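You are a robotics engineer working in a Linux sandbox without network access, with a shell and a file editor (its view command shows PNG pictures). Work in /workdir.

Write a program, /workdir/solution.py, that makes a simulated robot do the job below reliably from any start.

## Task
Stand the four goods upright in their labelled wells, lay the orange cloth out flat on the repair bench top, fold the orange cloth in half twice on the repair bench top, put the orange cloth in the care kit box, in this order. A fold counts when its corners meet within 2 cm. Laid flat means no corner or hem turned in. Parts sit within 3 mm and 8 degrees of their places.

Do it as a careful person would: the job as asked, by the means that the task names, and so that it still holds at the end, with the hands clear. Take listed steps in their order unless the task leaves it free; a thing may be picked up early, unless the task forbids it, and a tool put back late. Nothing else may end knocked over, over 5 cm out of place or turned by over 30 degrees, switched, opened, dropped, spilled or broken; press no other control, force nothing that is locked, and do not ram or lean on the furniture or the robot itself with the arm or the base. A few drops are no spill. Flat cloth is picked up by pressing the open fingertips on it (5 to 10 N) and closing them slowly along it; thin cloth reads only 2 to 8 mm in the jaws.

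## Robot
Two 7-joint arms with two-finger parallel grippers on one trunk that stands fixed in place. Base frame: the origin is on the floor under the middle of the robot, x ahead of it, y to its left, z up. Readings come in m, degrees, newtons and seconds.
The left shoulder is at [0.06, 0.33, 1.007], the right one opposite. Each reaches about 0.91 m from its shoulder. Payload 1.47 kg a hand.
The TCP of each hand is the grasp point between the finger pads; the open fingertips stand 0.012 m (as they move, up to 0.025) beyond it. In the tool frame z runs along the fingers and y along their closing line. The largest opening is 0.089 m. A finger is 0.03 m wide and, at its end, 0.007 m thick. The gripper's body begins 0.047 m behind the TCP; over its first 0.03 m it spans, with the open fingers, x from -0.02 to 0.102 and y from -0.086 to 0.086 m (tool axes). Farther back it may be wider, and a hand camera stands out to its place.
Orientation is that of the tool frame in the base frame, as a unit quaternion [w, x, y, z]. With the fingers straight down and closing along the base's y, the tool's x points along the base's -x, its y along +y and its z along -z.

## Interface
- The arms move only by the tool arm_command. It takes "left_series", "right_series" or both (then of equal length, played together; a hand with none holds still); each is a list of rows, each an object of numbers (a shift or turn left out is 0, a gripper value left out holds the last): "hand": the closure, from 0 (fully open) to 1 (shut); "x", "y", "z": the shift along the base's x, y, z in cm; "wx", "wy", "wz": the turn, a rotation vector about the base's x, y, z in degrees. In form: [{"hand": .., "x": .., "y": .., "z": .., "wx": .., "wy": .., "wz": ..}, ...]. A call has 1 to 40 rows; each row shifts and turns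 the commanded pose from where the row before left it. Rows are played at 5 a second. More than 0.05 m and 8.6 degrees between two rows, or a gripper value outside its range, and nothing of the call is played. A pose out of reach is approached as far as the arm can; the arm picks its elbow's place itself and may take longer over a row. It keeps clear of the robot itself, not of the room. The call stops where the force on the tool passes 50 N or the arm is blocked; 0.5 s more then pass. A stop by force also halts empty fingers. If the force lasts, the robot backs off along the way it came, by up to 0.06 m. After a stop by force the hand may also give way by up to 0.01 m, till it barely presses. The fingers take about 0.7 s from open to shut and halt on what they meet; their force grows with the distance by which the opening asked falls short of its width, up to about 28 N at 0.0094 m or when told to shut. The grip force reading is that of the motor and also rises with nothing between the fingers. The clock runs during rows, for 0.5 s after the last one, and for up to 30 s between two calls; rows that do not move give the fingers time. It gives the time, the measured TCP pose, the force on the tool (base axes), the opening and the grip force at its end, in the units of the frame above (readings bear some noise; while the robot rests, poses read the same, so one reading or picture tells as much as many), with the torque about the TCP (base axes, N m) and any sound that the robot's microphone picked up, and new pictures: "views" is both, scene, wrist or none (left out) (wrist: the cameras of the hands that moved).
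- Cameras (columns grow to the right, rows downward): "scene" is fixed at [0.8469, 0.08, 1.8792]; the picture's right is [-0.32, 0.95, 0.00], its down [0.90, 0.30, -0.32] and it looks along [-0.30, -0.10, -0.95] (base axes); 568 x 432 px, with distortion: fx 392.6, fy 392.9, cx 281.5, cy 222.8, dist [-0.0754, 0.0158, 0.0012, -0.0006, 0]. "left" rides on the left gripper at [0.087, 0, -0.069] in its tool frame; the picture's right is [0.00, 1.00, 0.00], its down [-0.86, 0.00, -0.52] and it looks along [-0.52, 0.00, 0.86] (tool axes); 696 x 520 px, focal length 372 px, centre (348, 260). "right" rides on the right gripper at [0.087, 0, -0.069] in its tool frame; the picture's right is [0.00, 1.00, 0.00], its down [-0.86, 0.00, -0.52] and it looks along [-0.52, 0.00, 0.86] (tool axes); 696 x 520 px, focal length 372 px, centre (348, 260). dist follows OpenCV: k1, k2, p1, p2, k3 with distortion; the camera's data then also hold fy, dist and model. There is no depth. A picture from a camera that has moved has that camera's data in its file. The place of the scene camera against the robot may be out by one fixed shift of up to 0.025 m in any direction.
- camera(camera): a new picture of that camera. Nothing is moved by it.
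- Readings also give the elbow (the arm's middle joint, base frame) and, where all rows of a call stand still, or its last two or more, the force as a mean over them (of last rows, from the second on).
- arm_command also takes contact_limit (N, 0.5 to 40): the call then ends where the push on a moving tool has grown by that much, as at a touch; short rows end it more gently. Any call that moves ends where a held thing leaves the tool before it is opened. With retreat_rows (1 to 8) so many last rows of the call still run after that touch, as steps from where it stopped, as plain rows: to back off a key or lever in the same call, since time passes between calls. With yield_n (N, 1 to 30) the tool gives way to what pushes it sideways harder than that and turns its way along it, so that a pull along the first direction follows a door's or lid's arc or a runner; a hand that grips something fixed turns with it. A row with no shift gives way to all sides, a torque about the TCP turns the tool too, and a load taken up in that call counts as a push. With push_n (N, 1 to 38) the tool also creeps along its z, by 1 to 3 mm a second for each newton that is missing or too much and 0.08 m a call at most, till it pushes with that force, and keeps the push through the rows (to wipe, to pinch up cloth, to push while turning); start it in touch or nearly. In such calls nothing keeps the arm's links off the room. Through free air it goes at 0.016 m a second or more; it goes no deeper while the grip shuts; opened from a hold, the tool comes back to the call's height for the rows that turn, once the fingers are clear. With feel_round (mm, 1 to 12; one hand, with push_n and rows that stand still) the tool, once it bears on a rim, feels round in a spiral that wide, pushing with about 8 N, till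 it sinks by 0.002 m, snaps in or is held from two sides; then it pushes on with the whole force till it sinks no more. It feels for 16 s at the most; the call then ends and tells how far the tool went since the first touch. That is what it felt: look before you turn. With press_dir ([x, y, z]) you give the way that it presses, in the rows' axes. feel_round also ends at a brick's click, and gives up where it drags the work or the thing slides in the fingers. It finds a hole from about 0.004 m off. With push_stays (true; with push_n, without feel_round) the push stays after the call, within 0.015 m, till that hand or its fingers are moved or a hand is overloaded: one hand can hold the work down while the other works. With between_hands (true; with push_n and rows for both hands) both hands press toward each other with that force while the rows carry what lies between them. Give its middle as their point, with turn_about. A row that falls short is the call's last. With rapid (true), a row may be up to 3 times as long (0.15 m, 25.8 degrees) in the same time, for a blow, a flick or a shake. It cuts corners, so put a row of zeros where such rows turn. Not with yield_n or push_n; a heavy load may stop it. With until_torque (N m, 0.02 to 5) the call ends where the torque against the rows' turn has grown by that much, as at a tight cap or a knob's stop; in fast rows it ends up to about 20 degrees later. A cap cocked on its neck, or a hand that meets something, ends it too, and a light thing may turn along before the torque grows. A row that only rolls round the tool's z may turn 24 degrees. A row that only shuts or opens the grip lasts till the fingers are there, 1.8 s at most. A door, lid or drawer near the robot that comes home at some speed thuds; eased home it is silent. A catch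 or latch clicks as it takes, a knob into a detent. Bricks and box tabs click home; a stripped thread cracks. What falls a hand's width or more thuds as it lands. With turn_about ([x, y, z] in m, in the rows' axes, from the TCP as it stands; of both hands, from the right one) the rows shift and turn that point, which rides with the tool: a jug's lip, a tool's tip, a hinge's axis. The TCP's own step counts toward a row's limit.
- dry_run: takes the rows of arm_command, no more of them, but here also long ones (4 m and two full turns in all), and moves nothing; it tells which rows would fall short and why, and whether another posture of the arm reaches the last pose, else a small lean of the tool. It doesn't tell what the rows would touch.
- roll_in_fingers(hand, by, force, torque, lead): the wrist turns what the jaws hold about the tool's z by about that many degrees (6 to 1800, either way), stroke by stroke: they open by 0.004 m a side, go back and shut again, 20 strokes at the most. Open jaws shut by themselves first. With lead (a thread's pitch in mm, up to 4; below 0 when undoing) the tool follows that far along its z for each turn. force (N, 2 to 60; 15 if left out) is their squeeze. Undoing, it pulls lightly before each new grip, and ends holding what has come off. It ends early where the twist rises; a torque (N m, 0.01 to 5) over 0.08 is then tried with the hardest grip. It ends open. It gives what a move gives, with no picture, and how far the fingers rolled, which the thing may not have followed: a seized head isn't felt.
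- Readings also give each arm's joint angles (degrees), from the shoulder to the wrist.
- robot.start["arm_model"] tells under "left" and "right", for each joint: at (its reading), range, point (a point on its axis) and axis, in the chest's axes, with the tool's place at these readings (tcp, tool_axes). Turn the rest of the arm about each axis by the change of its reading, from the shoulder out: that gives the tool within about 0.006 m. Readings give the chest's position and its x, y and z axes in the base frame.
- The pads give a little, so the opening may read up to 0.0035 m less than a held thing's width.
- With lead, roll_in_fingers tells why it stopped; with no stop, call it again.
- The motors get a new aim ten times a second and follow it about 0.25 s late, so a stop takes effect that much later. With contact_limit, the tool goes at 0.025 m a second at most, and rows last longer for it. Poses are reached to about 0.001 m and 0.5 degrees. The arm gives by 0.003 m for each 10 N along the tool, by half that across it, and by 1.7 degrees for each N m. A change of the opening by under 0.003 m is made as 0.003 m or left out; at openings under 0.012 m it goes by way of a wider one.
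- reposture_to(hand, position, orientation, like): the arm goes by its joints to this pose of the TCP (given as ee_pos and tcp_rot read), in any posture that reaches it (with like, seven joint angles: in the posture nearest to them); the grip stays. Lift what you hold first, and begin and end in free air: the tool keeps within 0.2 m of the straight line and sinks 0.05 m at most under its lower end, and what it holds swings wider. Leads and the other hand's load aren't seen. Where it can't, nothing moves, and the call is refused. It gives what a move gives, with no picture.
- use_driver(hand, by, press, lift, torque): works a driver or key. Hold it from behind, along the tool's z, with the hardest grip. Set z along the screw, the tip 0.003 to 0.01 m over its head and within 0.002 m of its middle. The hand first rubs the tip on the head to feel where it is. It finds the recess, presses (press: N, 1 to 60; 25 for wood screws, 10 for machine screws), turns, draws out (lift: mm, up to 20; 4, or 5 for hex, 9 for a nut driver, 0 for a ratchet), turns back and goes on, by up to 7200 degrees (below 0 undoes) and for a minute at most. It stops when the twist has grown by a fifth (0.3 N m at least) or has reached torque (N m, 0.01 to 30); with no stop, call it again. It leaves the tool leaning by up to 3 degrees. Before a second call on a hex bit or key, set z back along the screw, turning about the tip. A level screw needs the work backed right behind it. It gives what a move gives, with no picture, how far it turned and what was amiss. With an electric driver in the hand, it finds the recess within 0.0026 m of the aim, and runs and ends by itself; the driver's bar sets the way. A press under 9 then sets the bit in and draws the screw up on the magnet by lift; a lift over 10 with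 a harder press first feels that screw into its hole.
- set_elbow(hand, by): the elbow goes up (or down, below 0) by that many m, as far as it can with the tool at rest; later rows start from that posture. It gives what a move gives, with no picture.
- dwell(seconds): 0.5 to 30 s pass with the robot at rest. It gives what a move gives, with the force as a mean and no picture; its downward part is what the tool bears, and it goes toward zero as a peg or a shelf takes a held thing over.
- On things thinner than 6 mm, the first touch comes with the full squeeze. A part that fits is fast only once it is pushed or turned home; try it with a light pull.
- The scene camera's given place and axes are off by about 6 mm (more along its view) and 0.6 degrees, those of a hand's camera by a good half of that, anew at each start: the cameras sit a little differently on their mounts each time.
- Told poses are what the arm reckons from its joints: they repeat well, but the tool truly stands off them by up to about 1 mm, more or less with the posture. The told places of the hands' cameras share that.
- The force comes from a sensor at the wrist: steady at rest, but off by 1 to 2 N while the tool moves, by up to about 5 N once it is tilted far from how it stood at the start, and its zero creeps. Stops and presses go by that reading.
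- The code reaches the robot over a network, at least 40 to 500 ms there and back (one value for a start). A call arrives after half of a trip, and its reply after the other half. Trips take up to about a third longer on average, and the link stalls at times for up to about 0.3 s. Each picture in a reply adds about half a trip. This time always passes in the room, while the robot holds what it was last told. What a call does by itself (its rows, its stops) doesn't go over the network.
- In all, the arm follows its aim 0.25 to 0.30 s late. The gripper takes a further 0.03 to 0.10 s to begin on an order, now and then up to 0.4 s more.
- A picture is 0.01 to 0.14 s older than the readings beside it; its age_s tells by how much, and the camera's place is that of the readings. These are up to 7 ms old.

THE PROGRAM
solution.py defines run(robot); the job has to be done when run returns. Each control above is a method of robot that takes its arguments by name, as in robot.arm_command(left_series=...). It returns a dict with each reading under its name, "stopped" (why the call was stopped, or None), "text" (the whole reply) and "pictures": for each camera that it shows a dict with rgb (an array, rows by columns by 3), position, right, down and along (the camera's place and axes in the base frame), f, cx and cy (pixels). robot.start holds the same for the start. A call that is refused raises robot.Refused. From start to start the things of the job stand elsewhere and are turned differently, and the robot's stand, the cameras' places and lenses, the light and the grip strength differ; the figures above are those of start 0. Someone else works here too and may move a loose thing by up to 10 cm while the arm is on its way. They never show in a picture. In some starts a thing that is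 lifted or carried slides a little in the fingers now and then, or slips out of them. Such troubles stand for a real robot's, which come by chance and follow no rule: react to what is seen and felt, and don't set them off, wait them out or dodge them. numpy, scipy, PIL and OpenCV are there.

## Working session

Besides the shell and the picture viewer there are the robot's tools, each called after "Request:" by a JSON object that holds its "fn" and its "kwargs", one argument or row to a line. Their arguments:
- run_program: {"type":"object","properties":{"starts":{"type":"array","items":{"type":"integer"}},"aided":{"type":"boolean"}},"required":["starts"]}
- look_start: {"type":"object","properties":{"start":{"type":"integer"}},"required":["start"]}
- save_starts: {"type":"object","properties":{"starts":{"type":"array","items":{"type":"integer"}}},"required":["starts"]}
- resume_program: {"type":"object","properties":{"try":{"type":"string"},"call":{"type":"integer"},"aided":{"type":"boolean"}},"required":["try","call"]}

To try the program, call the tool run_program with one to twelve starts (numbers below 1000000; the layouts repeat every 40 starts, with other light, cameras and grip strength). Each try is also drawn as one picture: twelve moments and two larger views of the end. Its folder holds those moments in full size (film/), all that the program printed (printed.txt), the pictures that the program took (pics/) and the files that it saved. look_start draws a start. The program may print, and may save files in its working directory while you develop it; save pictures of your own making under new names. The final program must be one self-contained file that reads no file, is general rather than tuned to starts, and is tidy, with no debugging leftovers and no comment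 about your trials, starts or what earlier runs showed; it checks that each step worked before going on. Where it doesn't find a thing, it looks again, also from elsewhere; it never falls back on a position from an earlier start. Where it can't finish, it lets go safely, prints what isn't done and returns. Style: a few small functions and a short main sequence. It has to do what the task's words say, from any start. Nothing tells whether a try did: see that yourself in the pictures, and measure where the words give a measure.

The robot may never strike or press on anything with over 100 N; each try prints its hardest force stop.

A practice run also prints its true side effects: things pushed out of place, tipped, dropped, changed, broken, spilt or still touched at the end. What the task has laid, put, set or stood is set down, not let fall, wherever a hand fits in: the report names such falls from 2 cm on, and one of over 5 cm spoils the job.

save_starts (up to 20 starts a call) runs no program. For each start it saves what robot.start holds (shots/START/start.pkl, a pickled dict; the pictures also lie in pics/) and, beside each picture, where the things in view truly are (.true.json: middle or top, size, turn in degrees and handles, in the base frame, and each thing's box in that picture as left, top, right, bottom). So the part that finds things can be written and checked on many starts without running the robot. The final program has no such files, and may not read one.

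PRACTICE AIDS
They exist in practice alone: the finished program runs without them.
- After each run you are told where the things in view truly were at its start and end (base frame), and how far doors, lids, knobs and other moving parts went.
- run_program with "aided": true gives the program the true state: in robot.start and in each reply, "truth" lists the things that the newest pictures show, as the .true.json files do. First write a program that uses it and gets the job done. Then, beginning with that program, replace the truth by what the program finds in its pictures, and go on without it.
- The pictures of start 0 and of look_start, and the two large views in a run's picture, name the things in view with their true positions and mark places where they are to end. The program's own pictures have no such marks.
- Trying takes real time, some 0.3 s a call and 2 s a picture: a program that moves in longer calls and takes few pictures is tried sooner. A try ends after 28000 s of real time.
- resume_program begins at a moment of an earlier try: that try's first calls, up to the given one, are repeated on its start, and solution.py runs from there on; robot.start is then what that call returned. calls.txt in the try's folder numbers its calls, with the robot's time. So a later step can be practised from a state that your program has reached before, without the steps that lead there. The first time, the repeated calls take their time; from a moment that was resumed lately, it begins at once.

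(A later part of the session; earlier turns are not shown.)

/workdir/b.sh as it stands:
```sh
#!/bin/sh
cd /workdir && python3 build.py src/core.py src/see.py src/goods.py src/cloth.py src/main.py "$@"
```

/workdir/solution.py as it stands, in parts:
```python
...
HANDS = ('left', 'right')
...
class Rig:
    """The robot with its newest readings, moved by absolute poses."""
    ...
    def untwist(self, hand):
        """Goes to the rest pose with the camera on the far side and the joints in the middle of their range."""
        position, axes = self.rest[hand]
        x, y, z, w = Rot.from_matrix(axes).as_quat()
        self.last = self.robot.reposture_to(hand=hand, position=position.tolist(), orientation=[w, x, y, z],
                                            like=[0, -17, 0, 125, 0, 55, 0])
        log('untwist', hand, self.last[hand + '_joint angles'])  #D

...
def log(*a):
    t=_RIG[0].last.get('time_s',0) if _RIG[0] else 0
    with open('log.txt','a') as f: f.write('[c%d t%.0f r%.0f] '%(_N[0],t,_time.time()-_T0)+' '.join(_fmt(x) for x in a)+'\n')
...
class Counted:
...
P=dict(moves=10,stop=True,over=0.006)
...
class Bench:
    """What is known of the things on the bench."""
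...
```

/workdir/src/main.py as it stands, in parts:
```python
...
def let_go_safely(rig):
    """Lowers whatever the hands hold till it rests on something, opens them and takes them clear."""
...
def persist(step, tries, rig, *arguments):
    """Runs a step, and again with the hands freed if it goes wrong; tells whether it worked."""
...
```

```bash
cd /workdir && cat src/see.py && cat src/main.py && cat dev/dbg.py && cat dev/t1.py
```

```text
# ---------------------------------------------------------------- seeing the box

BOX = np.array([0.139, 0.102])   # half its length and width
RIM = 0.026                     # height of its walls and of the foam with the wells
FLOOR = 0.004


def in_box(box, local):
    """From the axes of a box at (x, y, yaw) to the base's."""
    return box[:2] + np.asarray(local) @ turn(UP * box[2])[:2, :2].T


def box_edges():
    """Points on the light and on the dark side of the edges round the foam, in the box's axes."""
    edges = [((0.139, -0.09), (0.139, 0.09), (-1, 0)), ((0.136, -0.09), (0.136, 0.09), (1, 0)),
             ((0.0793, -0.09), (0.0793, 0.09), (-1, 0)),
             ((0.083, 0.102), (0.13, 0.102), (0, -1)), ((0.083, -0.102), (0.13, -0.102), (0, 1)),
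             ((0.083, 0.099), (0.13, 0.099), (0, 1)), ((0.083, -0.099), (0.13, -0.099), (0, -1))]
    return np.array([[np.linspace(a, b, 24) + side * np.array(way) for a, b, way in edges] for side in (0.001, -0.001)])


def rough_box(pic):
    plan = Plan(pic, (0.3, -0.2), (1.0, 0.8), RIM, 0.003)
    light = np.minimum(plan.rgb.min(2), 170).astype(np.float32)
    grid = np.stack(np.meshgrid(*[0.003 * np.arange(-62, 63)] * 2, indexing='ij'), -1)
    guesses = []
    for yaw in range(-60, 61, 2):
        x, y = np.moveaxis(grid @ turn(UP * yaw)[:2, :2], -1, 0)
        inside = np.minimum(BOX[0] - abs(x), BOX[1] - abs(y))
        pattern = np.float32((inside > 0) & ((x < 0.079) | (inside < 0.005)))
        match = cv2.matchTemplate(light, pattern - cv2.GaussianBlur(pattern, (0, 0), 3), cv2.TM_CCORR)
        _, value, _, corner = cv2.minMaxLoc(match)
        guesses.append((value, *plan.place(np.add(corner, 62)), yaw))
    return np.array(max(guesses)[1:])


def find_box(pic, guess):
    """The box's (x, y, yaw) if it is within a few mm of the guess, else None."""
    points, grey = box_edges(), cv2.GaussianBlur(pic['rgb'].min(2).astype(np.float32), (0, 0), 1)

    def contrast(box):
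        uv = project(pic, np.insert(in_box(box, points), 2, BENCH_Z + RIM, -1))
        light, dark = map_coordinates(grey, [uv[..., 1], uv[..., 0]], order=1, cval=np.nan)
        return np.nan_to_num(light - dark)
    shifts = np.arange(-0.0075, 0.008, 0.0015)
    box = max((guess + d for d in product(shifts, shifts, range(-3, 4))), key=lambda b: contrast(b).mean())
    box = climb(lambda b: contrast(b).mean(), box, np.array([[0.001, 0, 0], [0, 0.001, 0], [0, -0.001, 0.5]]), 3)[1]
    sharp = (contrast(box) > 15).mean(1)
    log('box', box, np.round(sharp, 1))  #D
    return box if min(sharp[:3]) > 0.25 and max(sharp[5:]) > 0.4 else None


def calibrate(rig, hand, pic):
    """Works out how the camera sits on its mount from a picture of the fingertips against a light ground."""
    position, axes = rig.pose(hand)
    tips = position + [axes @ (0.0137, side * (rig.opening(hand) / 2 + 0.0045), fingertip(rig.opening(hand))) for side in (-1, 1)]
    seen = []
    for u, v in project(pic, tips).astype(int) - 32:
        grey = cv2.resize(pic['rgb'][v:v + 64, u:u + 64].mean(2), None, fx=4, fy=4)
        dark = outlines((grey < np.percentile(grey, [3, 70]).mean()).astype(np.uint8))[0]
        top = dark[:, 1].min()
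        seen.append([u - 0.375 + dark[dark[:, 1] == top + 12, 0].mean() / 4, v - 0.3 + top / 4])
    error = least_squares(lambda e: (project(remounted(pic, e), tips) - seen).ravel(), np.zeros(4), x_scale=[1, 1, 1, 500]).x
    log('mount', hand, error)  #D
    if np.abs(error * [1, 1, 1, 0.01]).max() < 0.025:
        rig.mount[hand] = rig.mount[hand] + error


# ---------------------------------------------------------------- seeing the goods

class Good:
    """A stack of bands (top, half thickness, half width, in its colour or not) along its own z, foot at 0."""

    def __init__(self, name, colour, bands, grip, well):
        self.name, self.colour, self.grip, self.well = name, colour, grip, np.array([0.1, well])
        self.length, self.round = bands[-1][0], bands[0][1] == bands[0][2]
        self.half = np.array(next(b[1:3] for b in bands if b[0] > grip))
        self.coloured = [b[3] for b in bands]
        ring = np.clip(heading(np.arange(0, 360, 22.5)).T * (1 if self.round else 1.5), -1, 1)
        self.rings = np.array([np.concatenate([np.insert(ring * b[1:3], 2, z, 1) for z in (low, b[0])])
                               for low, b in zip([0] + [b[0] for b in bands], bands)])
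        self.pose = None    # foot and axes, as last seen

    def middle(self):
        return self.pose[0] + self.pose[1][:, 2] * self.length / 2

    def surface(self):
        return self.pose[0] + np.linspace(*np.split(self.rings[:, ::2], 2, 1), 6).reshape(-1, 3) @ self.pose[1].T


def the_goods():
    return [Good('spray', 'blue', [(0.016, 0.014, 0.014, 0), (0.056, 0.014, 0.014, 1), (0.065, 0.014, 0.014, 0),
                                   (0.08, 0.009, 0.009, 0), (0.096, 0.0085, 0.0085, 1)], 0.05, 0.0775),
            Good('tube', 'green', [(0.026, 0.011, 0.011, 1), (0.062, 0.011, 0.011, 0), (0.082, 0.0115, 0.0115, 1)], 0.056, 0.0339),
            Good('brush', 'red', [(0.064, 0.0063, 0.0063, 1), (0.098, 0.007, 0.007, 0)], 0.05, -0.0038),
            Good('squeegee', 'yellow', [(0.058, 0.0025, 0.026, 1), (0.072, 0.0035, 0.0265, 0)], 0.052, -0.0617)]


def likeness(good, views, pose, hidden):
    """How well the good's coloured bands, less its `hidden` foot, cover that colour in the pictures, from 0 to 1."""
    points, common, either = pose[0] + np.maximum(good.rings, (-1, -1, hidden)) @ pose[1].T, 0, 1
    for pic, mask in views:
        drawn, uv = np.zeros_like(mask), (16 * project(pic, points)).astype(np.int32)
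        level = (pic['position'] - pose[0]) @ pose[1][:, 2]
        for k in np.argsort(-abs(good.rings[..., 2].mean(1) - level)):
            cv2.fillConvexPoly(drawn, cv2.convexHull(uv[k]), 255 * good.coloured[k], cv2.LINE_AA, 4)
        common, either = common + cv2.sumElems(cv2.min(drawn, mask))[0], either + cv2.sumElems(cv2.max(drawn, mask))[0]
    return common / either


def cut_out(pic, mask, point):
    size = int(0.085 * pic['f'] / max((point - pic['position']) @ pic['along'], 0.1))
    u, v = np.maximum(project(pic, point).astype(int) - size, 0)
    return dict(pic, cx=pic['cx'] - u, cy=pic['cy'] - v), mask[v:v + 2 * size, u:u + 2 * size].copy()


def fit_good(good, views, seed):
    """The best (likeness, pose) near the point `seed`: standing, sunk in a socket, lying or, failing those, aslant."""
    sight = np.mean([unit(seed - pic['position']) for pic, _ in views], 0)
    steps = np.diag([0.008, 0.008, 0, 16, 10, 10, 0])    # middle, yaw, pitch, roll, hidden length
    steps[2, :3] = 0.008 * sight

    def pose(p):
        axes = turn(UP * p[3]) @ turn([p[5], 0, 0]) @ turn([0, p[4], 0])
        return p[:3] - axes[:, 2] * good.length / 2, axes

    def search(start, free, halvings):
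        return climb(lambda p: likeness(good, views, pose(p), p[6]) - 3 * abs(p[2] - start[2]), start, steps[free], halvings)

    def best(fits):
        return sorted(fits, key=lambda fit: -fit[0])[:3]
    starts = []
    for yaw, pitch, hidden in [*product([0] if good.round else [0, 60, -60], [0], [0, 0.02]), *product(range(0, 360, 60), [90], [0])]:
        height = BENCH_Z + (good.half[0] if pitch else good.length / 2 + hidden / 4)
        starts.append(np.r_[seed + sight * (height - seed[2]) / sight[2], yaw, pitch, 0, hidden])
    fits = best(search(p, [0, 1, 2, 3], 4) for _, p in best(search(p, [0, 1, 3], 1) for p in starts))
    if fits[0][0] < 0.75:
        fits += [(value - 0.15, p) for value, p in (search(p, range(6), 3) for _, p in fits)]
    value, p = best(fits)[0]
    return value, pose(p)


def right_way_round(good, pics, pose):
    """A lying good of one colour looks alike both ways round; its top is where more is seen beyond that colour."""
    end = good.rings[0, -1, 2]
    beyond = np.array(list(product([0], good.half[1] * np.linspace(-0.6, 0.6, 9), np.linspace(end + 0.003, good.length + 0.006, 20))))

    def contrast(candidate):
        points = candidate[0] + beyond.reshape(9, 20, 3) @ candidate[1].T
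        return sum(map_coordinates(pic['rgb'][..., 2], project(pic, points).T[::-1], order=1).mean(1).std() for pic in pics)
    if len(good.rings) > 2 or pose[1][2, 2] > 0.7:
        return pose
    return max(pose, (pose[0] + end * pose[1][:, 2], pose[1] * [1, -1, -1]), key=contrast)


def find_good(good, pics):
    """The good's pose from pictures taken from different sides, or None."""
    masks = [255 * cv2.morphologyEx(colour_mask(p['rgb'], good.colour), cv2.MORPH_CLOSE, disc(5)) for p in pics]
    heights, layers = (0.01, 0.025, 0.04, 0.055, 0.07), []
    for height in heights:
        plans = [Plan(p, (0.44, -0.7), (0.87, 0.7), height, 0.003) for p in pics]
        shared = np.min([plan.redraw(m) for plan, m in zip(plans, masks)], 0) / 255.0
        layers.append(cv2.GaussianBlur(shared, (0, 0), 3) - cv2.GaussianBlur(shared, (0, 0), 15))
    strength, fits = np.max(layers, 0), [(0.5, None)]
    while strength.max() > 0.1 and len(fits) < 4 and fits[-1][0] < 0.65:
        _, _, _, peak = cv2.minMaxLoc(strength)
        seed = above(plans[0].place(peak), heights[np.argmax([layer[peak[::-1]] for layer in layers])])
        fits.append(fit_good(good, [cut_out(p, m, seed) for p, m in zip(pics, masks)], seed))
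        cv2.circle(strength, peak, 18, 0, -1)
    good.score = max([f[0] for f in fits[1:]], default=0)  #D
    pose = max(fits, key=lambda f: f[0])[1]
    return pose and right_way_round(good, pics, pose)
# ---------------------------------------------------------------- the job

def let_go_safely(rig):
    """Lowers whatever the hands hold till it rests on something, opens them and takes them clear."""
    holding = [h for h in HANDS if rig.holds(h)]
    with suppress(Trouble, rig.robot.Refused):
        if holding:
            rig.move({h: [rig.reaching(h, above(rig.tip(h), 0.02), *yaw_and_lean(rig.pose(h)[1]))] for h in holding}, contact_limit=3)
    for hand in HANDS:
        with suppress(Trouble, rig.robot.Refused):
            if rig.closure[hand] == 1 or rig.tip(hand)[2] < BENCH_Z + 0.12:
                release(rig, hand, 0.014 if rig.opening(hand) > 0.006 else 0.05)
    with suppress(Trouble, rig.robot.Refused):
        rig.park(*HANDS)


def persist(step, tries, rig, *arguments):
    """Runs a step, and again with the hands freed if it goes wrong; tells whether it worked."""
    for _ in range(tries):
        try:
            step(rig, *arguments)
            return True
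        except (Trouble, rig.robot.Refused) as trouble:
            log('TROUBLE', step.__name__, trouble)  #D
            reason = trouble
            let_go_safely(rig)
    print(f"Not done: {step.__name__.replace('_', ' ')} ({reason})")
    return False
import time as _time, json as _json
_T0=_time.time(); _N=[0]; _RIG=[None]
def _fmt(a):
    if isinstance(a,(np.ndarray,list,tuple)):
        try: return str(np.round(np.array(a,float),4).tolist())
        except Exception: return str(a)
    if isinstance(a,(float,np.floating)): return '%.4f'%a
    return str(a)
def log(*a):
    t=_RIG[0].last.get('time_s',0) if _RIG[0] else 0
    with open('log.txt','a') as f: f.write('[c%d t%.0f r%.0f] '%(_N[0],t,_time.time()-_T0)+' '.join(_fmt(x) for x in a)+'\n')
def truth(rig,name):
    for t in rig.last.get('truth') or []:
        if name in t['name']: return t
    return {}
def trace(rig,series,options):
    r=rig.last; _RIG[0]=rig
    with open('trace.txt','a') as f:
        f.write('c%d t%.1f n%d %s '%(_N[0],r['time_s'],max(map(len,series.values())),options)+' '.join('%s %s o%s F%s q%s'%(h[0],r[h+'_ee_pos'],r[h+'_opening'],r[h+'_ft_force'],[int(v) for v in r[h+'_joint angles']]) for h in series)+' '+str(truth(rig,'cloth').get('own_corners',''))+'\n')
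    if r['stopped']: log('STOP',r['stopped'][:100])
    for k in r:
        if 'reach' in k or 'sound' in k or 'short' in k or 'heard' in k: log('NOTE',k,r[k])
class Counted:
    def __init__(s,r):
        s._r=r; s.start=dict(r.start); s.Refused=r.Refused; note_truth(r.start)
        if 'arm_model' not in s.start:
            import pickle; s.start['arm_model']=pickle.load(open('/workdir/shots/0/start.pkl','rb'))['arm_model']
    def __getattr__(s,k):
        f=getattr(s._r,k)
        def g(**kw):
            _N[0]+=1
            r=f(**kw); note_truth(r)
            return r
        return g
def snap(tag,plan,marks=(),lines=(),rig=None,outline=None):
    o=np.ascontiguousarray(plan.rgb.copy())
    px=lambda q:tuple(int(round(v)) for v in ((np.array(q[:2])-plan.low)/plan.step)[::-1])
    for l in lines: cv2.polylines(o,[np.array([px(q) for q in l])],False,(255,255,255),1)
    for q in marks: cv2.drawMarker(o,px(q),(0,255,0),cv2.MARKER_CROSS,10,1)
    if rig is not None:
        c=truth(rig,'cloth')
        for k,q in enumerate(c.get('own_corners',[])):
            cv2.circle(o,px(q),3,(0,255,255),1);cv2.putText(o,str(k),px(q),0,0.5,(0,255,255))
        if c: log(tag,'true',mm(c['own_corners']),'open',c['lies_open'],'top',c['top_z'])
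        _pickle.dump(dict(outline=outline,truth=c,low=plan.low,rgb=cv2.imencode('.png',plan.rgb)[1]),open('o_%03d.pkl'%_N[0],'wb'))
    if o.shape[1]>600: o=o[10:450,130:570]
    cv2.imwrite('o_%03d_%s.png'%(_N[0],tag),o[...,::-1])
import pickle as _pickle
_TR={}
def note_truth(r):
    for t in r.get('truth') or []:
        if 'centre' in t: _TR[t['name']]=dict(t,call=_N[0])
def tr(name):
    return next((t for n,t in _TR.items() if name in n),None)
def keep(rig,hand,pics):
    if _TR: _pickle.dump(dict(pics=pics,truth=dict(_TR),hand=hand),open('look_%03d.pkl'%_N[0],'wb'))
def log_good(rig,good,tag,pose=None):
    pose=pose or good.pose; t=tr(good.name); s='%s %s %.2f'%(tag,good.name,getattr(good,'score',0))
    mm=lambda v:str([round(float(1000*x),1) for x in v])
    if pose is not None:
        mid=pose[0]+pose[1][:,2]*good.length/2
        s+=' tilt %d'%np.degrees(np.arccos(min(1,pose[1][2,2])))
        s+=(' err '+mm(mid-t['centre'])) if t else ' at '+mm(mid)
        if t and not good.round: s+=' yawerr %.1f'%wrap(bearing(pose[1][:,1])-t['yaw'],180)
    if t:
        s+=' true %s tilt %d%s'%(t['centre'],t['tilt'],'' if t['call']==_N[0] else ' OLD')
        b=tr('care kit')
        if b and tag in('over well','touch','felt','released'):
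            d=np.array(t['centre'])-above(in_box(np.r_[b['centre'][:2],b['yaw']+90],good.well),FLOOR+good.length/2)
            if abs(d[:2]).max()<0.03: s+=' WELL '+mm(d)
    if 'sees' not in tag: s+=' o %.4f %.4f F %s'%(rig.opening('left'),rig.opening('right'),rig.force('left'))
    log(s)
_DROP=set()
def fumble(rig,hand,good):
    # practice only: puts the good down tipped over, to exercise the recovery
    if good.name in _DROP and hand=='left':
        _DROP.discard(good.name)
        b=_BENCH[0]; sp=free_spots(rig,b,good); s=sp[int(rig.last['time_s']*10)%len(sp)]
        if int(rig.last['time_s']*10)%3==0: s=in_box(b.box,(-0.035,0))
        carry(rig,hand,rig.reaching(hand,above(s,0.1),*yaw_and_lean(turn([15,-10,0])@rig.pose(hand)[1])),b.obstacles(good))
        rig.grip([hand],OPEN,3); good.pose=None
        raise Trouble('practice drop')
_BENCH=[None]
def mm(a):
    a=np.array(a,float).reshape(-1,3)-[0,0,BENCH_Z]
    return ' '.join('%d,%d,%d'%tuple(np.round(1000*p)) for p in a)
def log_cloth(rig,tag,hands):
    c=truth(rig,'cloth')
    if c: log(tag,mm(c['own_corners']),'| tips',mm([rig.tip(h) for h in hands]),'o',*[rig.opening(h) for h in hands])
P=dict(moves=10,stop=True,over=0.006)
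import os
START=int(os.getcwd().split('start')[-1].split('_')[0]) if 'start' in os.getcwd() else 0
def run(robot):
    rig, bench = Rig(Counted(robot)), Bench()
    v=START//40%2
    P.update([dict(),dict(sweep1=0.015,sweep2=0.0,sweep3=0.015,high=0.14)][v])
    try:
        for h in HANDS: rig.untwist(h)
        persist(check_cameras, 2, rig, bench)
        bench.lane = bench.box[1] - 0.102 - 0.185
        persist(fold_and_pack_cloth, 6, rig, bench)
        rig.park(*HANDS)
    except Exception as e:
        import traceback; log(traceback.format_exc()[-700:])
```

```bash
cd /workdir && cat src/goods.py
```

```text
# ---------------------------------------------------------------- looking round

class Bench:
    """What is known of the things on the bench."""

    def __init__(self):
        self.goods, self.box = the_goods(), None
        self.clutter = np.zeros((0, 3))     # points on the cloth and on the stand
        self.stand_home = None              # (x, y, yaw) where the stand belongs
        self.lane = 0.0                     # y of the middle of the free part of the bench
        self.folds = None                   # how often the cloth is folded; None till it has lain flat

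    def obstacles(self, good=None):
        walls = np.clip(heading(np.arange(0, 360, 3)).T * 2, -1, 1) * BOX
        back = np.linspace(above((BACK + 0.01, -0.6), 0.05), above((BACK + 0.01, 0.6), 0.05), 60)
        return np.concatenate([self.clutter, back, np.insert(in_box(self.box, walls), 2, BENCH_Z + RIM, 1)]
                              + [g.surface() for g in self.goods if g is not good and g.pose])

    def seat(self, good):
        return above(in_box(self.box, good.well), FLOOR), turn(UP * self.box[2])

    def is_seated(self, good):
        return (good.pose is not None and good.pose[1][2, 2] > 0.95
                and np.linalg.norm((good.pose[0] - self.seat(good)[0]) / [0.012, 0.012, 0.014]) < 1)


def look_for_box(rig, bench, opening=OPEN):
    """Finds the box from above; goods that stood in it are taken to have moved with it."""
    seated = [good for good in bench.goods if bench.is_seated(good)]
    for y in (0.28 if bench.box is None else bench.box[1], 0.1, 0.45):
        pic = rig.view('left', (0.64, y), 0.33, 0, 28, opening)
        box = find_box(pic, rough_box(pic))
        if box is not None:
            bench.box = box
            for good in seated:
                good.pose = bench.seat(good)
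            return
    raise Trouble('the box is not in view')


def check_cameras(rig, bench):
    """Calibrates both hand cameras over the white floor of the box."""
    look_for_box(rig, bench)
    for hand in HANDS:
        spot = in_box(bench.box, (-0.045, 0))
        yaw = rig.azimuth(hand, spot)
        low = rig.reaching(hand, above(spot - 0.02 * heading(yaw), 0.06), yaw, 31 * heading(yaw))
        rig.move({hand: [rig.raised(hand, low, 0.14), low]}, opening=0.06)
        calibrate(rig, hand, rig.picture(hand))
        rig.park(hand)


def look_for_clutter(rig, bench):
    """Maps the cloth and the stand from above."""
    plan = Plan(rig.view('right', (0.6, bench.box[1] - 0.36), 0.35, 0, 25), (0.48, -0.7), (0.83, bench.box[1]), 0.005, 0.006)
    bench.clutter = np.concatenate([
        np.insert(plan.place(np.argwhere(cv2.morphologyEx(colour_mask(plan.rgb, name), cv2.MORPH_OPEN, disc(3)))[:, ::-1]),
                  2, BENCH_Z + height, 1) for name, height in (('orange', 0.06), ('wood', 0.015))])


def look_at(rig, bench, hand, spot, scale=1.0):
    """Two slanting pictures of a spot; notes the goods that they show."""
    far = np.linalg.norm(spot - rig.shoulder[hand][:2]) - 0.15 * scale > 0.4
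    pics = [rig.view(hand, spot + scale * (-0.15 if far else 0.07) * heading(yaw), 0.13 * scale, yaw, 45 * far)
            for yaw in rig.azimuth(hand, spot) + SIGN[hand] * np.array([-25, 35])]
    keep(rig, hand, pics)  #D
    for good in bench.goods:
        expected = good.pose and np.linalg.norm(good.middle()[:2] - spot) < 0.02
        if expected or not good.pose:
            good.pose = find_good(good, pics)
            if good.pose or expected: log_good(rig, good, hand[0] + ' sees')  #D


def search(rig, bench):
    """Looks along the bench till all goods are found."""
    for x, dy in [(0.62, -0.55), (0.62, -0.35), (0.62, -0.68), *product((0.72, 0.55), (-0.15, 0.05, -0.35, -0.55, 0.25))]:
        if not all(good.pose for good in bench.goods):
            look_at(rig, bench, 'left' if dy > -0.3 else 'right', np.array([x, bench.box[1] + dy]), 1.4)


# ---------------------------------------------------------------- planning a move of a good

def gripper_parts(opening):
    """Boxes (low corner, high corner) round one half of the gripper: pad, finger, link, body, plug, camera."""
    y, z = opening / 2, fingertip(opening)
    return np.array([[(-0.015, y, z - 0.012), (0.015, y + 0.007, z)], [(-0.015, y, z - 0.05), (0.015, y + 0.014, z - 0.012)],
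                     [(-0.015, y, -0.07), (0.015, y + 0.05, z - 0.055)], [(-0.035, 0, -0.25), (0.035, 0.055, -0.047)],
                     [(-0.057, 0, -0.25), (0, 0.02, -0.078)], [(0.07, 0, -0.25), (0.108, 0.02, -0.063)]])


def ease(rig, hand, pose, opening, obstacles):
    """How well a pose suits the hand, by the room round the gripper and the posture; -inf if it can't be taken."""
    position, axes = pose
    yaw, lean = yaw_and_lean(axes)
    ahead = rig.azimuth(hand, position - 0.247 * axes[:, 2])
    if (np.linalg.norm(lean) > 62 or abs(wrap(yaw - ahead)) > 150 or (position + axes @ [0.108, 0, -0.07])[2] < BENCH_Z + 0.02
            or not all(0.3 < rig.stretch(hand, position + rise * UP, axes) < 0.975 for rise in (0, 0.04))):
        return -np.inf
    local = (obstacles - position) @ axes
    local = local[np.abs(local).max(1) < 0.2, None]
    local[..., 1] = abs(local[..., 1])
    parts = gripper_parts(opening)
    room = np.linalg.norm(local - np.clip(local, parts[:, 0], parts[:, 1]), axis=2).min(initial=0.012)
    strain = (wrap(yaw - ahead) / 100) ** 2 + (np.linalg.norm(lean - 28 * heading(ahead)) / 50) ** 2 + 10 * abs(axes[2, 1])
    return 200 * room - strain if room > 0.001 else -np.inf


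def within(frame, pose):
    return frame[0] + frame[1] @ pose[0], frame[1] @ pose[1]


def relative(frame, pose):
    return (pose[0] - frame[0]) @ frame[1], frame[1].T @ pose[1]


def grasps(good, pose):
    """The tool's poses and the widths at which the good can be taken, with the closing line about level."""
    lying = pose[1][2, 2] < 0.9
    for spin, lean in product(range(0, 360, 15 if good.round else 90), (0, 15, 25, 35, 45, 60, 75, 90, 105, 120, -30, -45, -90)):
        axes = attitude(spin, lean * heading(spin))
        position, axes = within(pose, (good.grip * UP - 0.011 * axes[:, 2], axes))
        width = 2 * good.half[int(spin % 180 == 0)]
        lowest = position[2] + fingertip(width) * axes[2, 2] - abs(axes[2, :2]) @ (0.015, width / 2 + 0.015)
        if abs(axes[2, 1]) < 0.3 and (lean >= 0 or lying):
            yield (position + UP * max(0, BENCH_Z + 0.001 - lowest), axes), width


def free_spots(rig, bench, good):
    """Places on the bench between the arms with room round them."""
    spots = np.array(list(product(np.arange(0.56, 0.8, 0.025), np.arange(-0.3, bench.box[1] - 0.16, 0.025))))
    spots = spots[np.linalg.norm(spots - rig.shoulder['left'][:2], axis=1) < 0.82]
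    room = np.linalg.norm(spots[:, None] - bench.obstacles(good)[:, :2], axis=2).min(1)
    spots = spots[room > min(0.065, room.max() - 0.01)]
    return spots[::1 + len(spots) // 12]


def best_move(rig, hands, good, start, goals, obstacles):
    """(hand, tool's pose to pick, width, goal) to take the good from `start` to one of the goals, or None."""
    for hand in hands:
        picks = sorted(((ease(rig, hand, pick, width + 0.016, obstacles), pick, width) for pick, width in grasps(good, start)),
                       key=lambda p: -p[0])
        moves = []
        for first, pick, width in picks:
            if first > -np.inf and len(moves) < 8:
                hold = relative(start, pick)
                second, goal = max(((ease(rig, hand, within(g, hold), width + 0.006, obstacles), g) for g in goals), key=lambda g: g[0])
                moves += [(first + second, hand, pick, width, goal)] * int(second > -np.inf)
        if moves:
            return max(moves, key=lambda m: m[0])[1:]
    return None


def plan_move(rig, bench, good):
    """The good's next move: into its well, else upright within the left hand's reach, else lying so that it can be raised."""
    obstacles, spots = bench.obstacles(good), free_spots(rig, bench, good)
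    foot, axes = bench.seat(good)
    seated = [(foot, axes @ turn(UP * spin)) for spin in range(0, 360, 5 if good.round else 180)]
    standing = [(above(s, 0), turn(UP * (rig.azimuth('left', s) + spin))) for s in spots
                for spin in range(0, 360, 30) if good.round or good.pose[1][2, 2] < 0.9 or spin % 180 == 0]
    move = (best_move(rig, ['left'], good, good.pose, seated, obstacles)
            or best_move(rig, ['right', 'left'], good, good.pose, standing, obstacles))
    for yaw, spot in product((180, 150, 210, 120, 240), spots):
        if not move:
            lying = above(spot - heading(yaw) * good.length / 2, good.half[0]), turn(UP * yaw) @ turn([0, 90, 0])
            if best_move(rig, HANDS, good, lying, standing, obstacles):
                rolled = [(lying[0], lying[1] @ turn(UP * spin)) for spin in (0, 180)]
                move = best_move(rig, HANDS, good, good.pose, rolled, obstacles)
    return move


# ---------------------------------------------------------------- moving the goods

def lifted(pose, rise):
    return pose[0] + rise * UP, pose[1]


def take(rig, hand, pick, width):
    rig.move({hand: [rig.raised(hand, pick, 0.135)]}, opening=width + 0.016)
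    rig.move({hand: [lifted(pick, 0.04), pick]}, contact_limit=6)
    if np.linalg.norm(rig.pose(hand)[0] - pick[0]) > 0.004:
        raise Trouble('the fingers did not get down')
    rig.grip([hand], 0, 2)
    if abs(rig.opening(hand) - width) > 0.004:
        raise Trouble('the fingers hold nothing of the right width')


def carry(rig, hand, pose, obstacles):
    """Takes the held good to a pose, no higher than the things on the way demand."""
    way = np.linspace(rig.tip(hand)[:2], pose[0][:2], 30)
    passed = np.linalg.norm(obstacles[:, None, :2] - way, axis=2).min(1) < 0.08
    height = obstacles[passed, 2].max(initial=BENCH_Z + RIM) - BENCH_Z + 0.075
    rig.move({hand: [lifted(rig.pose(hand), 0.03), rig.raised(hand, rig.pose(hand), height), rig.raised(hand, pose, height), pose]},
             step=0.035)


def release(rig, hand, wider):
    rig.grip([hand], rig.opening(hand) + wider, 2)
    rig.move({hand: [lifted(rig.pose(hand), 0.04), rig.raised(hand, rig.pose(hand), 0.135)]}, step=0.025, slack=np.inf)


def set_down(rig, hand, pose, obstacles):
    carry(rig, hand, lifted(pose, 0.02), obstacles)
    rig.shift(hand, -0.03 * UP, contact_limit=2.5)
    release(rig, hand, 0.016)


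def put_in_well(rig, bench, good, hold, axes):
    """Lowers the held good into its well, feeling for the hole if it meets the rim; tells whether it went in."""
    axes = bench.seat(good)[1].T @ axes

    def over(rise):
        return lifted(within(bench.seat(good), (axes @ hold[0], axes @ hold[1])), rise)
    for attempt in range(2):
        carry(rig, 'left', over(0.04), bench.obstacles(good))
        box = find_box(rig.picture('left'), bench.box)
        if box is not None or attempt:
            break
        look_for_box(rig, bench, opening=None)
    bench.box = bench.box if box is None else box
    rig.move({'left': [over(0.034)]})
    rig.move({'left': [over(-0.008)]}, contact_limit=3)
    log_good(rig, good, 'touch', within(rig.pose('left'), relative(hold, (np.zeros(3), np.eye(3)))))  #D
    if rig.pose('left')[0][2] > over(0.012)[0][2]:
        rig.command({'left': [{}] * 3}, push_n=5, feel_round=5, press_dir=[0, 0, -1])
        log_good(rig, good, 'felt', within(rig.pose('left'), relative(hold, (np.zeros(3), np.eye(3)))))  #D
    return rig.pose('left')[0][2] < over(0.012)[0][2]


def advance(rig, bench, good, hand):
    """Has a close look at the good and takes it one step nearer to its well."""
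    look_at(rig, bench, hand, good.middle()[:2])
    move = good.pose and not bench.is_seated(good) and plan_move(rig, bench, good)
    if not move:
        return
    hand, pick, width, goal = move
    hold, obstacles = relative(good.pose, pick), bench.obstacles(good)
    log('MOVE', good.name, hand, 'pick', pick[0], *yaw_and_lean(pick[1]), 'to', goal[0], *yaw_and_lean(within(goal, hold)[1]))  #D
    rig.park(OTHER[hand])
    take(rig, hand, pick, width)
    fumble(rig, hand, good)  #D
    good.pose, to_well = None, np.allclose(goal[0], bench.seat(good)[0])
    if to_well and put_in_well(rig, bench, good, hold, goal[1]):
        release(rig, hand, 0.006)
        good.pose = bench.seat(good)
        look_at(rig, bench, hand, good.middle()[:2])
    else:
        if to_well:
            goal = max(((above(s, 0), goal[1]) for s in free_spots(rig, bench, good)),
                       key=lambda pose: ease(rig, hand, within(pose, hold), width, obstacles))
        set_down(rig, hand, within(goal, hold), obstacles)
        good.pose = goal
    log_good(rig, good, 'released')  #D
    rig.park(hand)


def stand_goods(rig, bench):
    """Moves the goods, standing ones first, till all are seen in their wells."""
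    look_for_box(rig, bench)
    look_for_clutter(rig, bench)
    search(rig, bench)
    for _ in range(12):
        left = sorted((g for g in bench.goods if g.pose and not bench.is_seated(g)), key=lambda g: g.pose[1][2, 2] < 0.9)
        good, move = next(((g, m) for g in left if (m := plan_move(rig, bench, g))), (None, None))
        if not move:
            bench.clutter[:, 2] = BENCH_Z - 0.01    # no room: let the fingers brush the cloth
            continue
        advance(rig, bench, good, move[0])
        if not good.pose:
            search(rig, bench)
    if missing := [g.name for g in bench.goods if not bench.is_seated(g)]:
        raise Trouble('not in its well: ' + ', '.join(missing))
```

```bash
cd /workdir && cat >> src/main.py <<'EOF'



def run(robot):
    robot = Counted(robot)  #D
    rig, bench = Rig(robot), Bench()
    for hand in HANDS:
        rig.untwist(hand)
    done = (persist(check_cameras, 2, rig, bench) and persist(stand_goods, 6, rig, bench)
            and persist(move_stand_aside, 3, rig, bench) and persist(fold_and_pack_cloth, P['tries'], rig, bench))
    if bench.stand_home is not None:
        persist(put_stand_back, 3, rig, bench)
    let_go_safely(rig)
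    print('The goods and the folded cloth are in the box.' if done else 'Not done: the cloth is not packed.')
EOF
cat > dev/t6.py <<'EOF'
_run = run
def run(robot):
    P.update(moves=7, tries=1)
    try:
        _run(robot)
    except Exception as e:
        import traceback; log(traceback.format_exc()[-900:])
EOF
./b.sh dev/t6.py; cat last.sh dev/lg.py dev/summ.py; python3 -m pyflakes solution.py 2>/dev/null | head
```

```text
#!/bin/sh
cd /workdir; r=$(ls runs | tail -1); date +%H:%M; python3 dev/lg.py $r "${1:-.}" | cut -c1-170; python3 dev/mos.py runs/$r/o_*.png -c ${2:-5} -s ${3:-0.8}
# condensed log: python3 dev/lg.py run regex [from [n]]
import sys,re
L=[l for l in open(f'runs/{sys.argv[1]}/log.txt') if re.search(sys.argv[2],l)]
f=int(sys.argv[3]) if len(sys.argv)>3 else 0; n=int(sys.argv[4]) if len(sys.argv)>4 else 40
L=[l for l in L if not l.startswith('[c') or int(l[2:].split()[0])>=f][:n]
def r(m):
    v=float(m.group(0)); return '%d'%round(v) if abs(v)>=2 else ('%.3f'%v).rstrip('0').replace('0.','.') if abs(v)>=.01 else ('%.4f'%v).rstrip('0').replace('0.','.')
for l in L:
    l=re.sub(r'^\[(c\d+) t\d+ r\d+\]',r'\1',l.rstrip()); l=re.sub(r'-?\d+\.\d+',r,l).replace(', ',',')
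    l=re.sub(r' o \S+ \S+ F .*','',l)
    print(l[:170])
import json,pickle,numpy as np
names=set()
for s in range(40):
    T=[]
    for c in ('scene','left','right'): T+=json.load(open(f'shots/{s}/pics/000_{c}.true.json'))['things']
    D={}
    for t in T:
        names.add(t['name'])
        D.setdefault(t['name']+('T' if 'top' in t else ''),t)
    def f(n):
        t=D.get(n)
        if not t: return '-'
        c=t.get('centre',t.get('top'))
        return '%.3f %.3f %.3f y%d t%s'%(*c,t.get('yaw',0),t.get('tilt',''))
    print(s,'sp',f('screen spray'),'|tu',f('green tube of cotton buds'),'|br',f('red dust brush'),'|cl',D['orange cloth']['centre'][:2],'|box',f('care kit boxT'), D['repair bench topT']['top'][1])
print(names)
```

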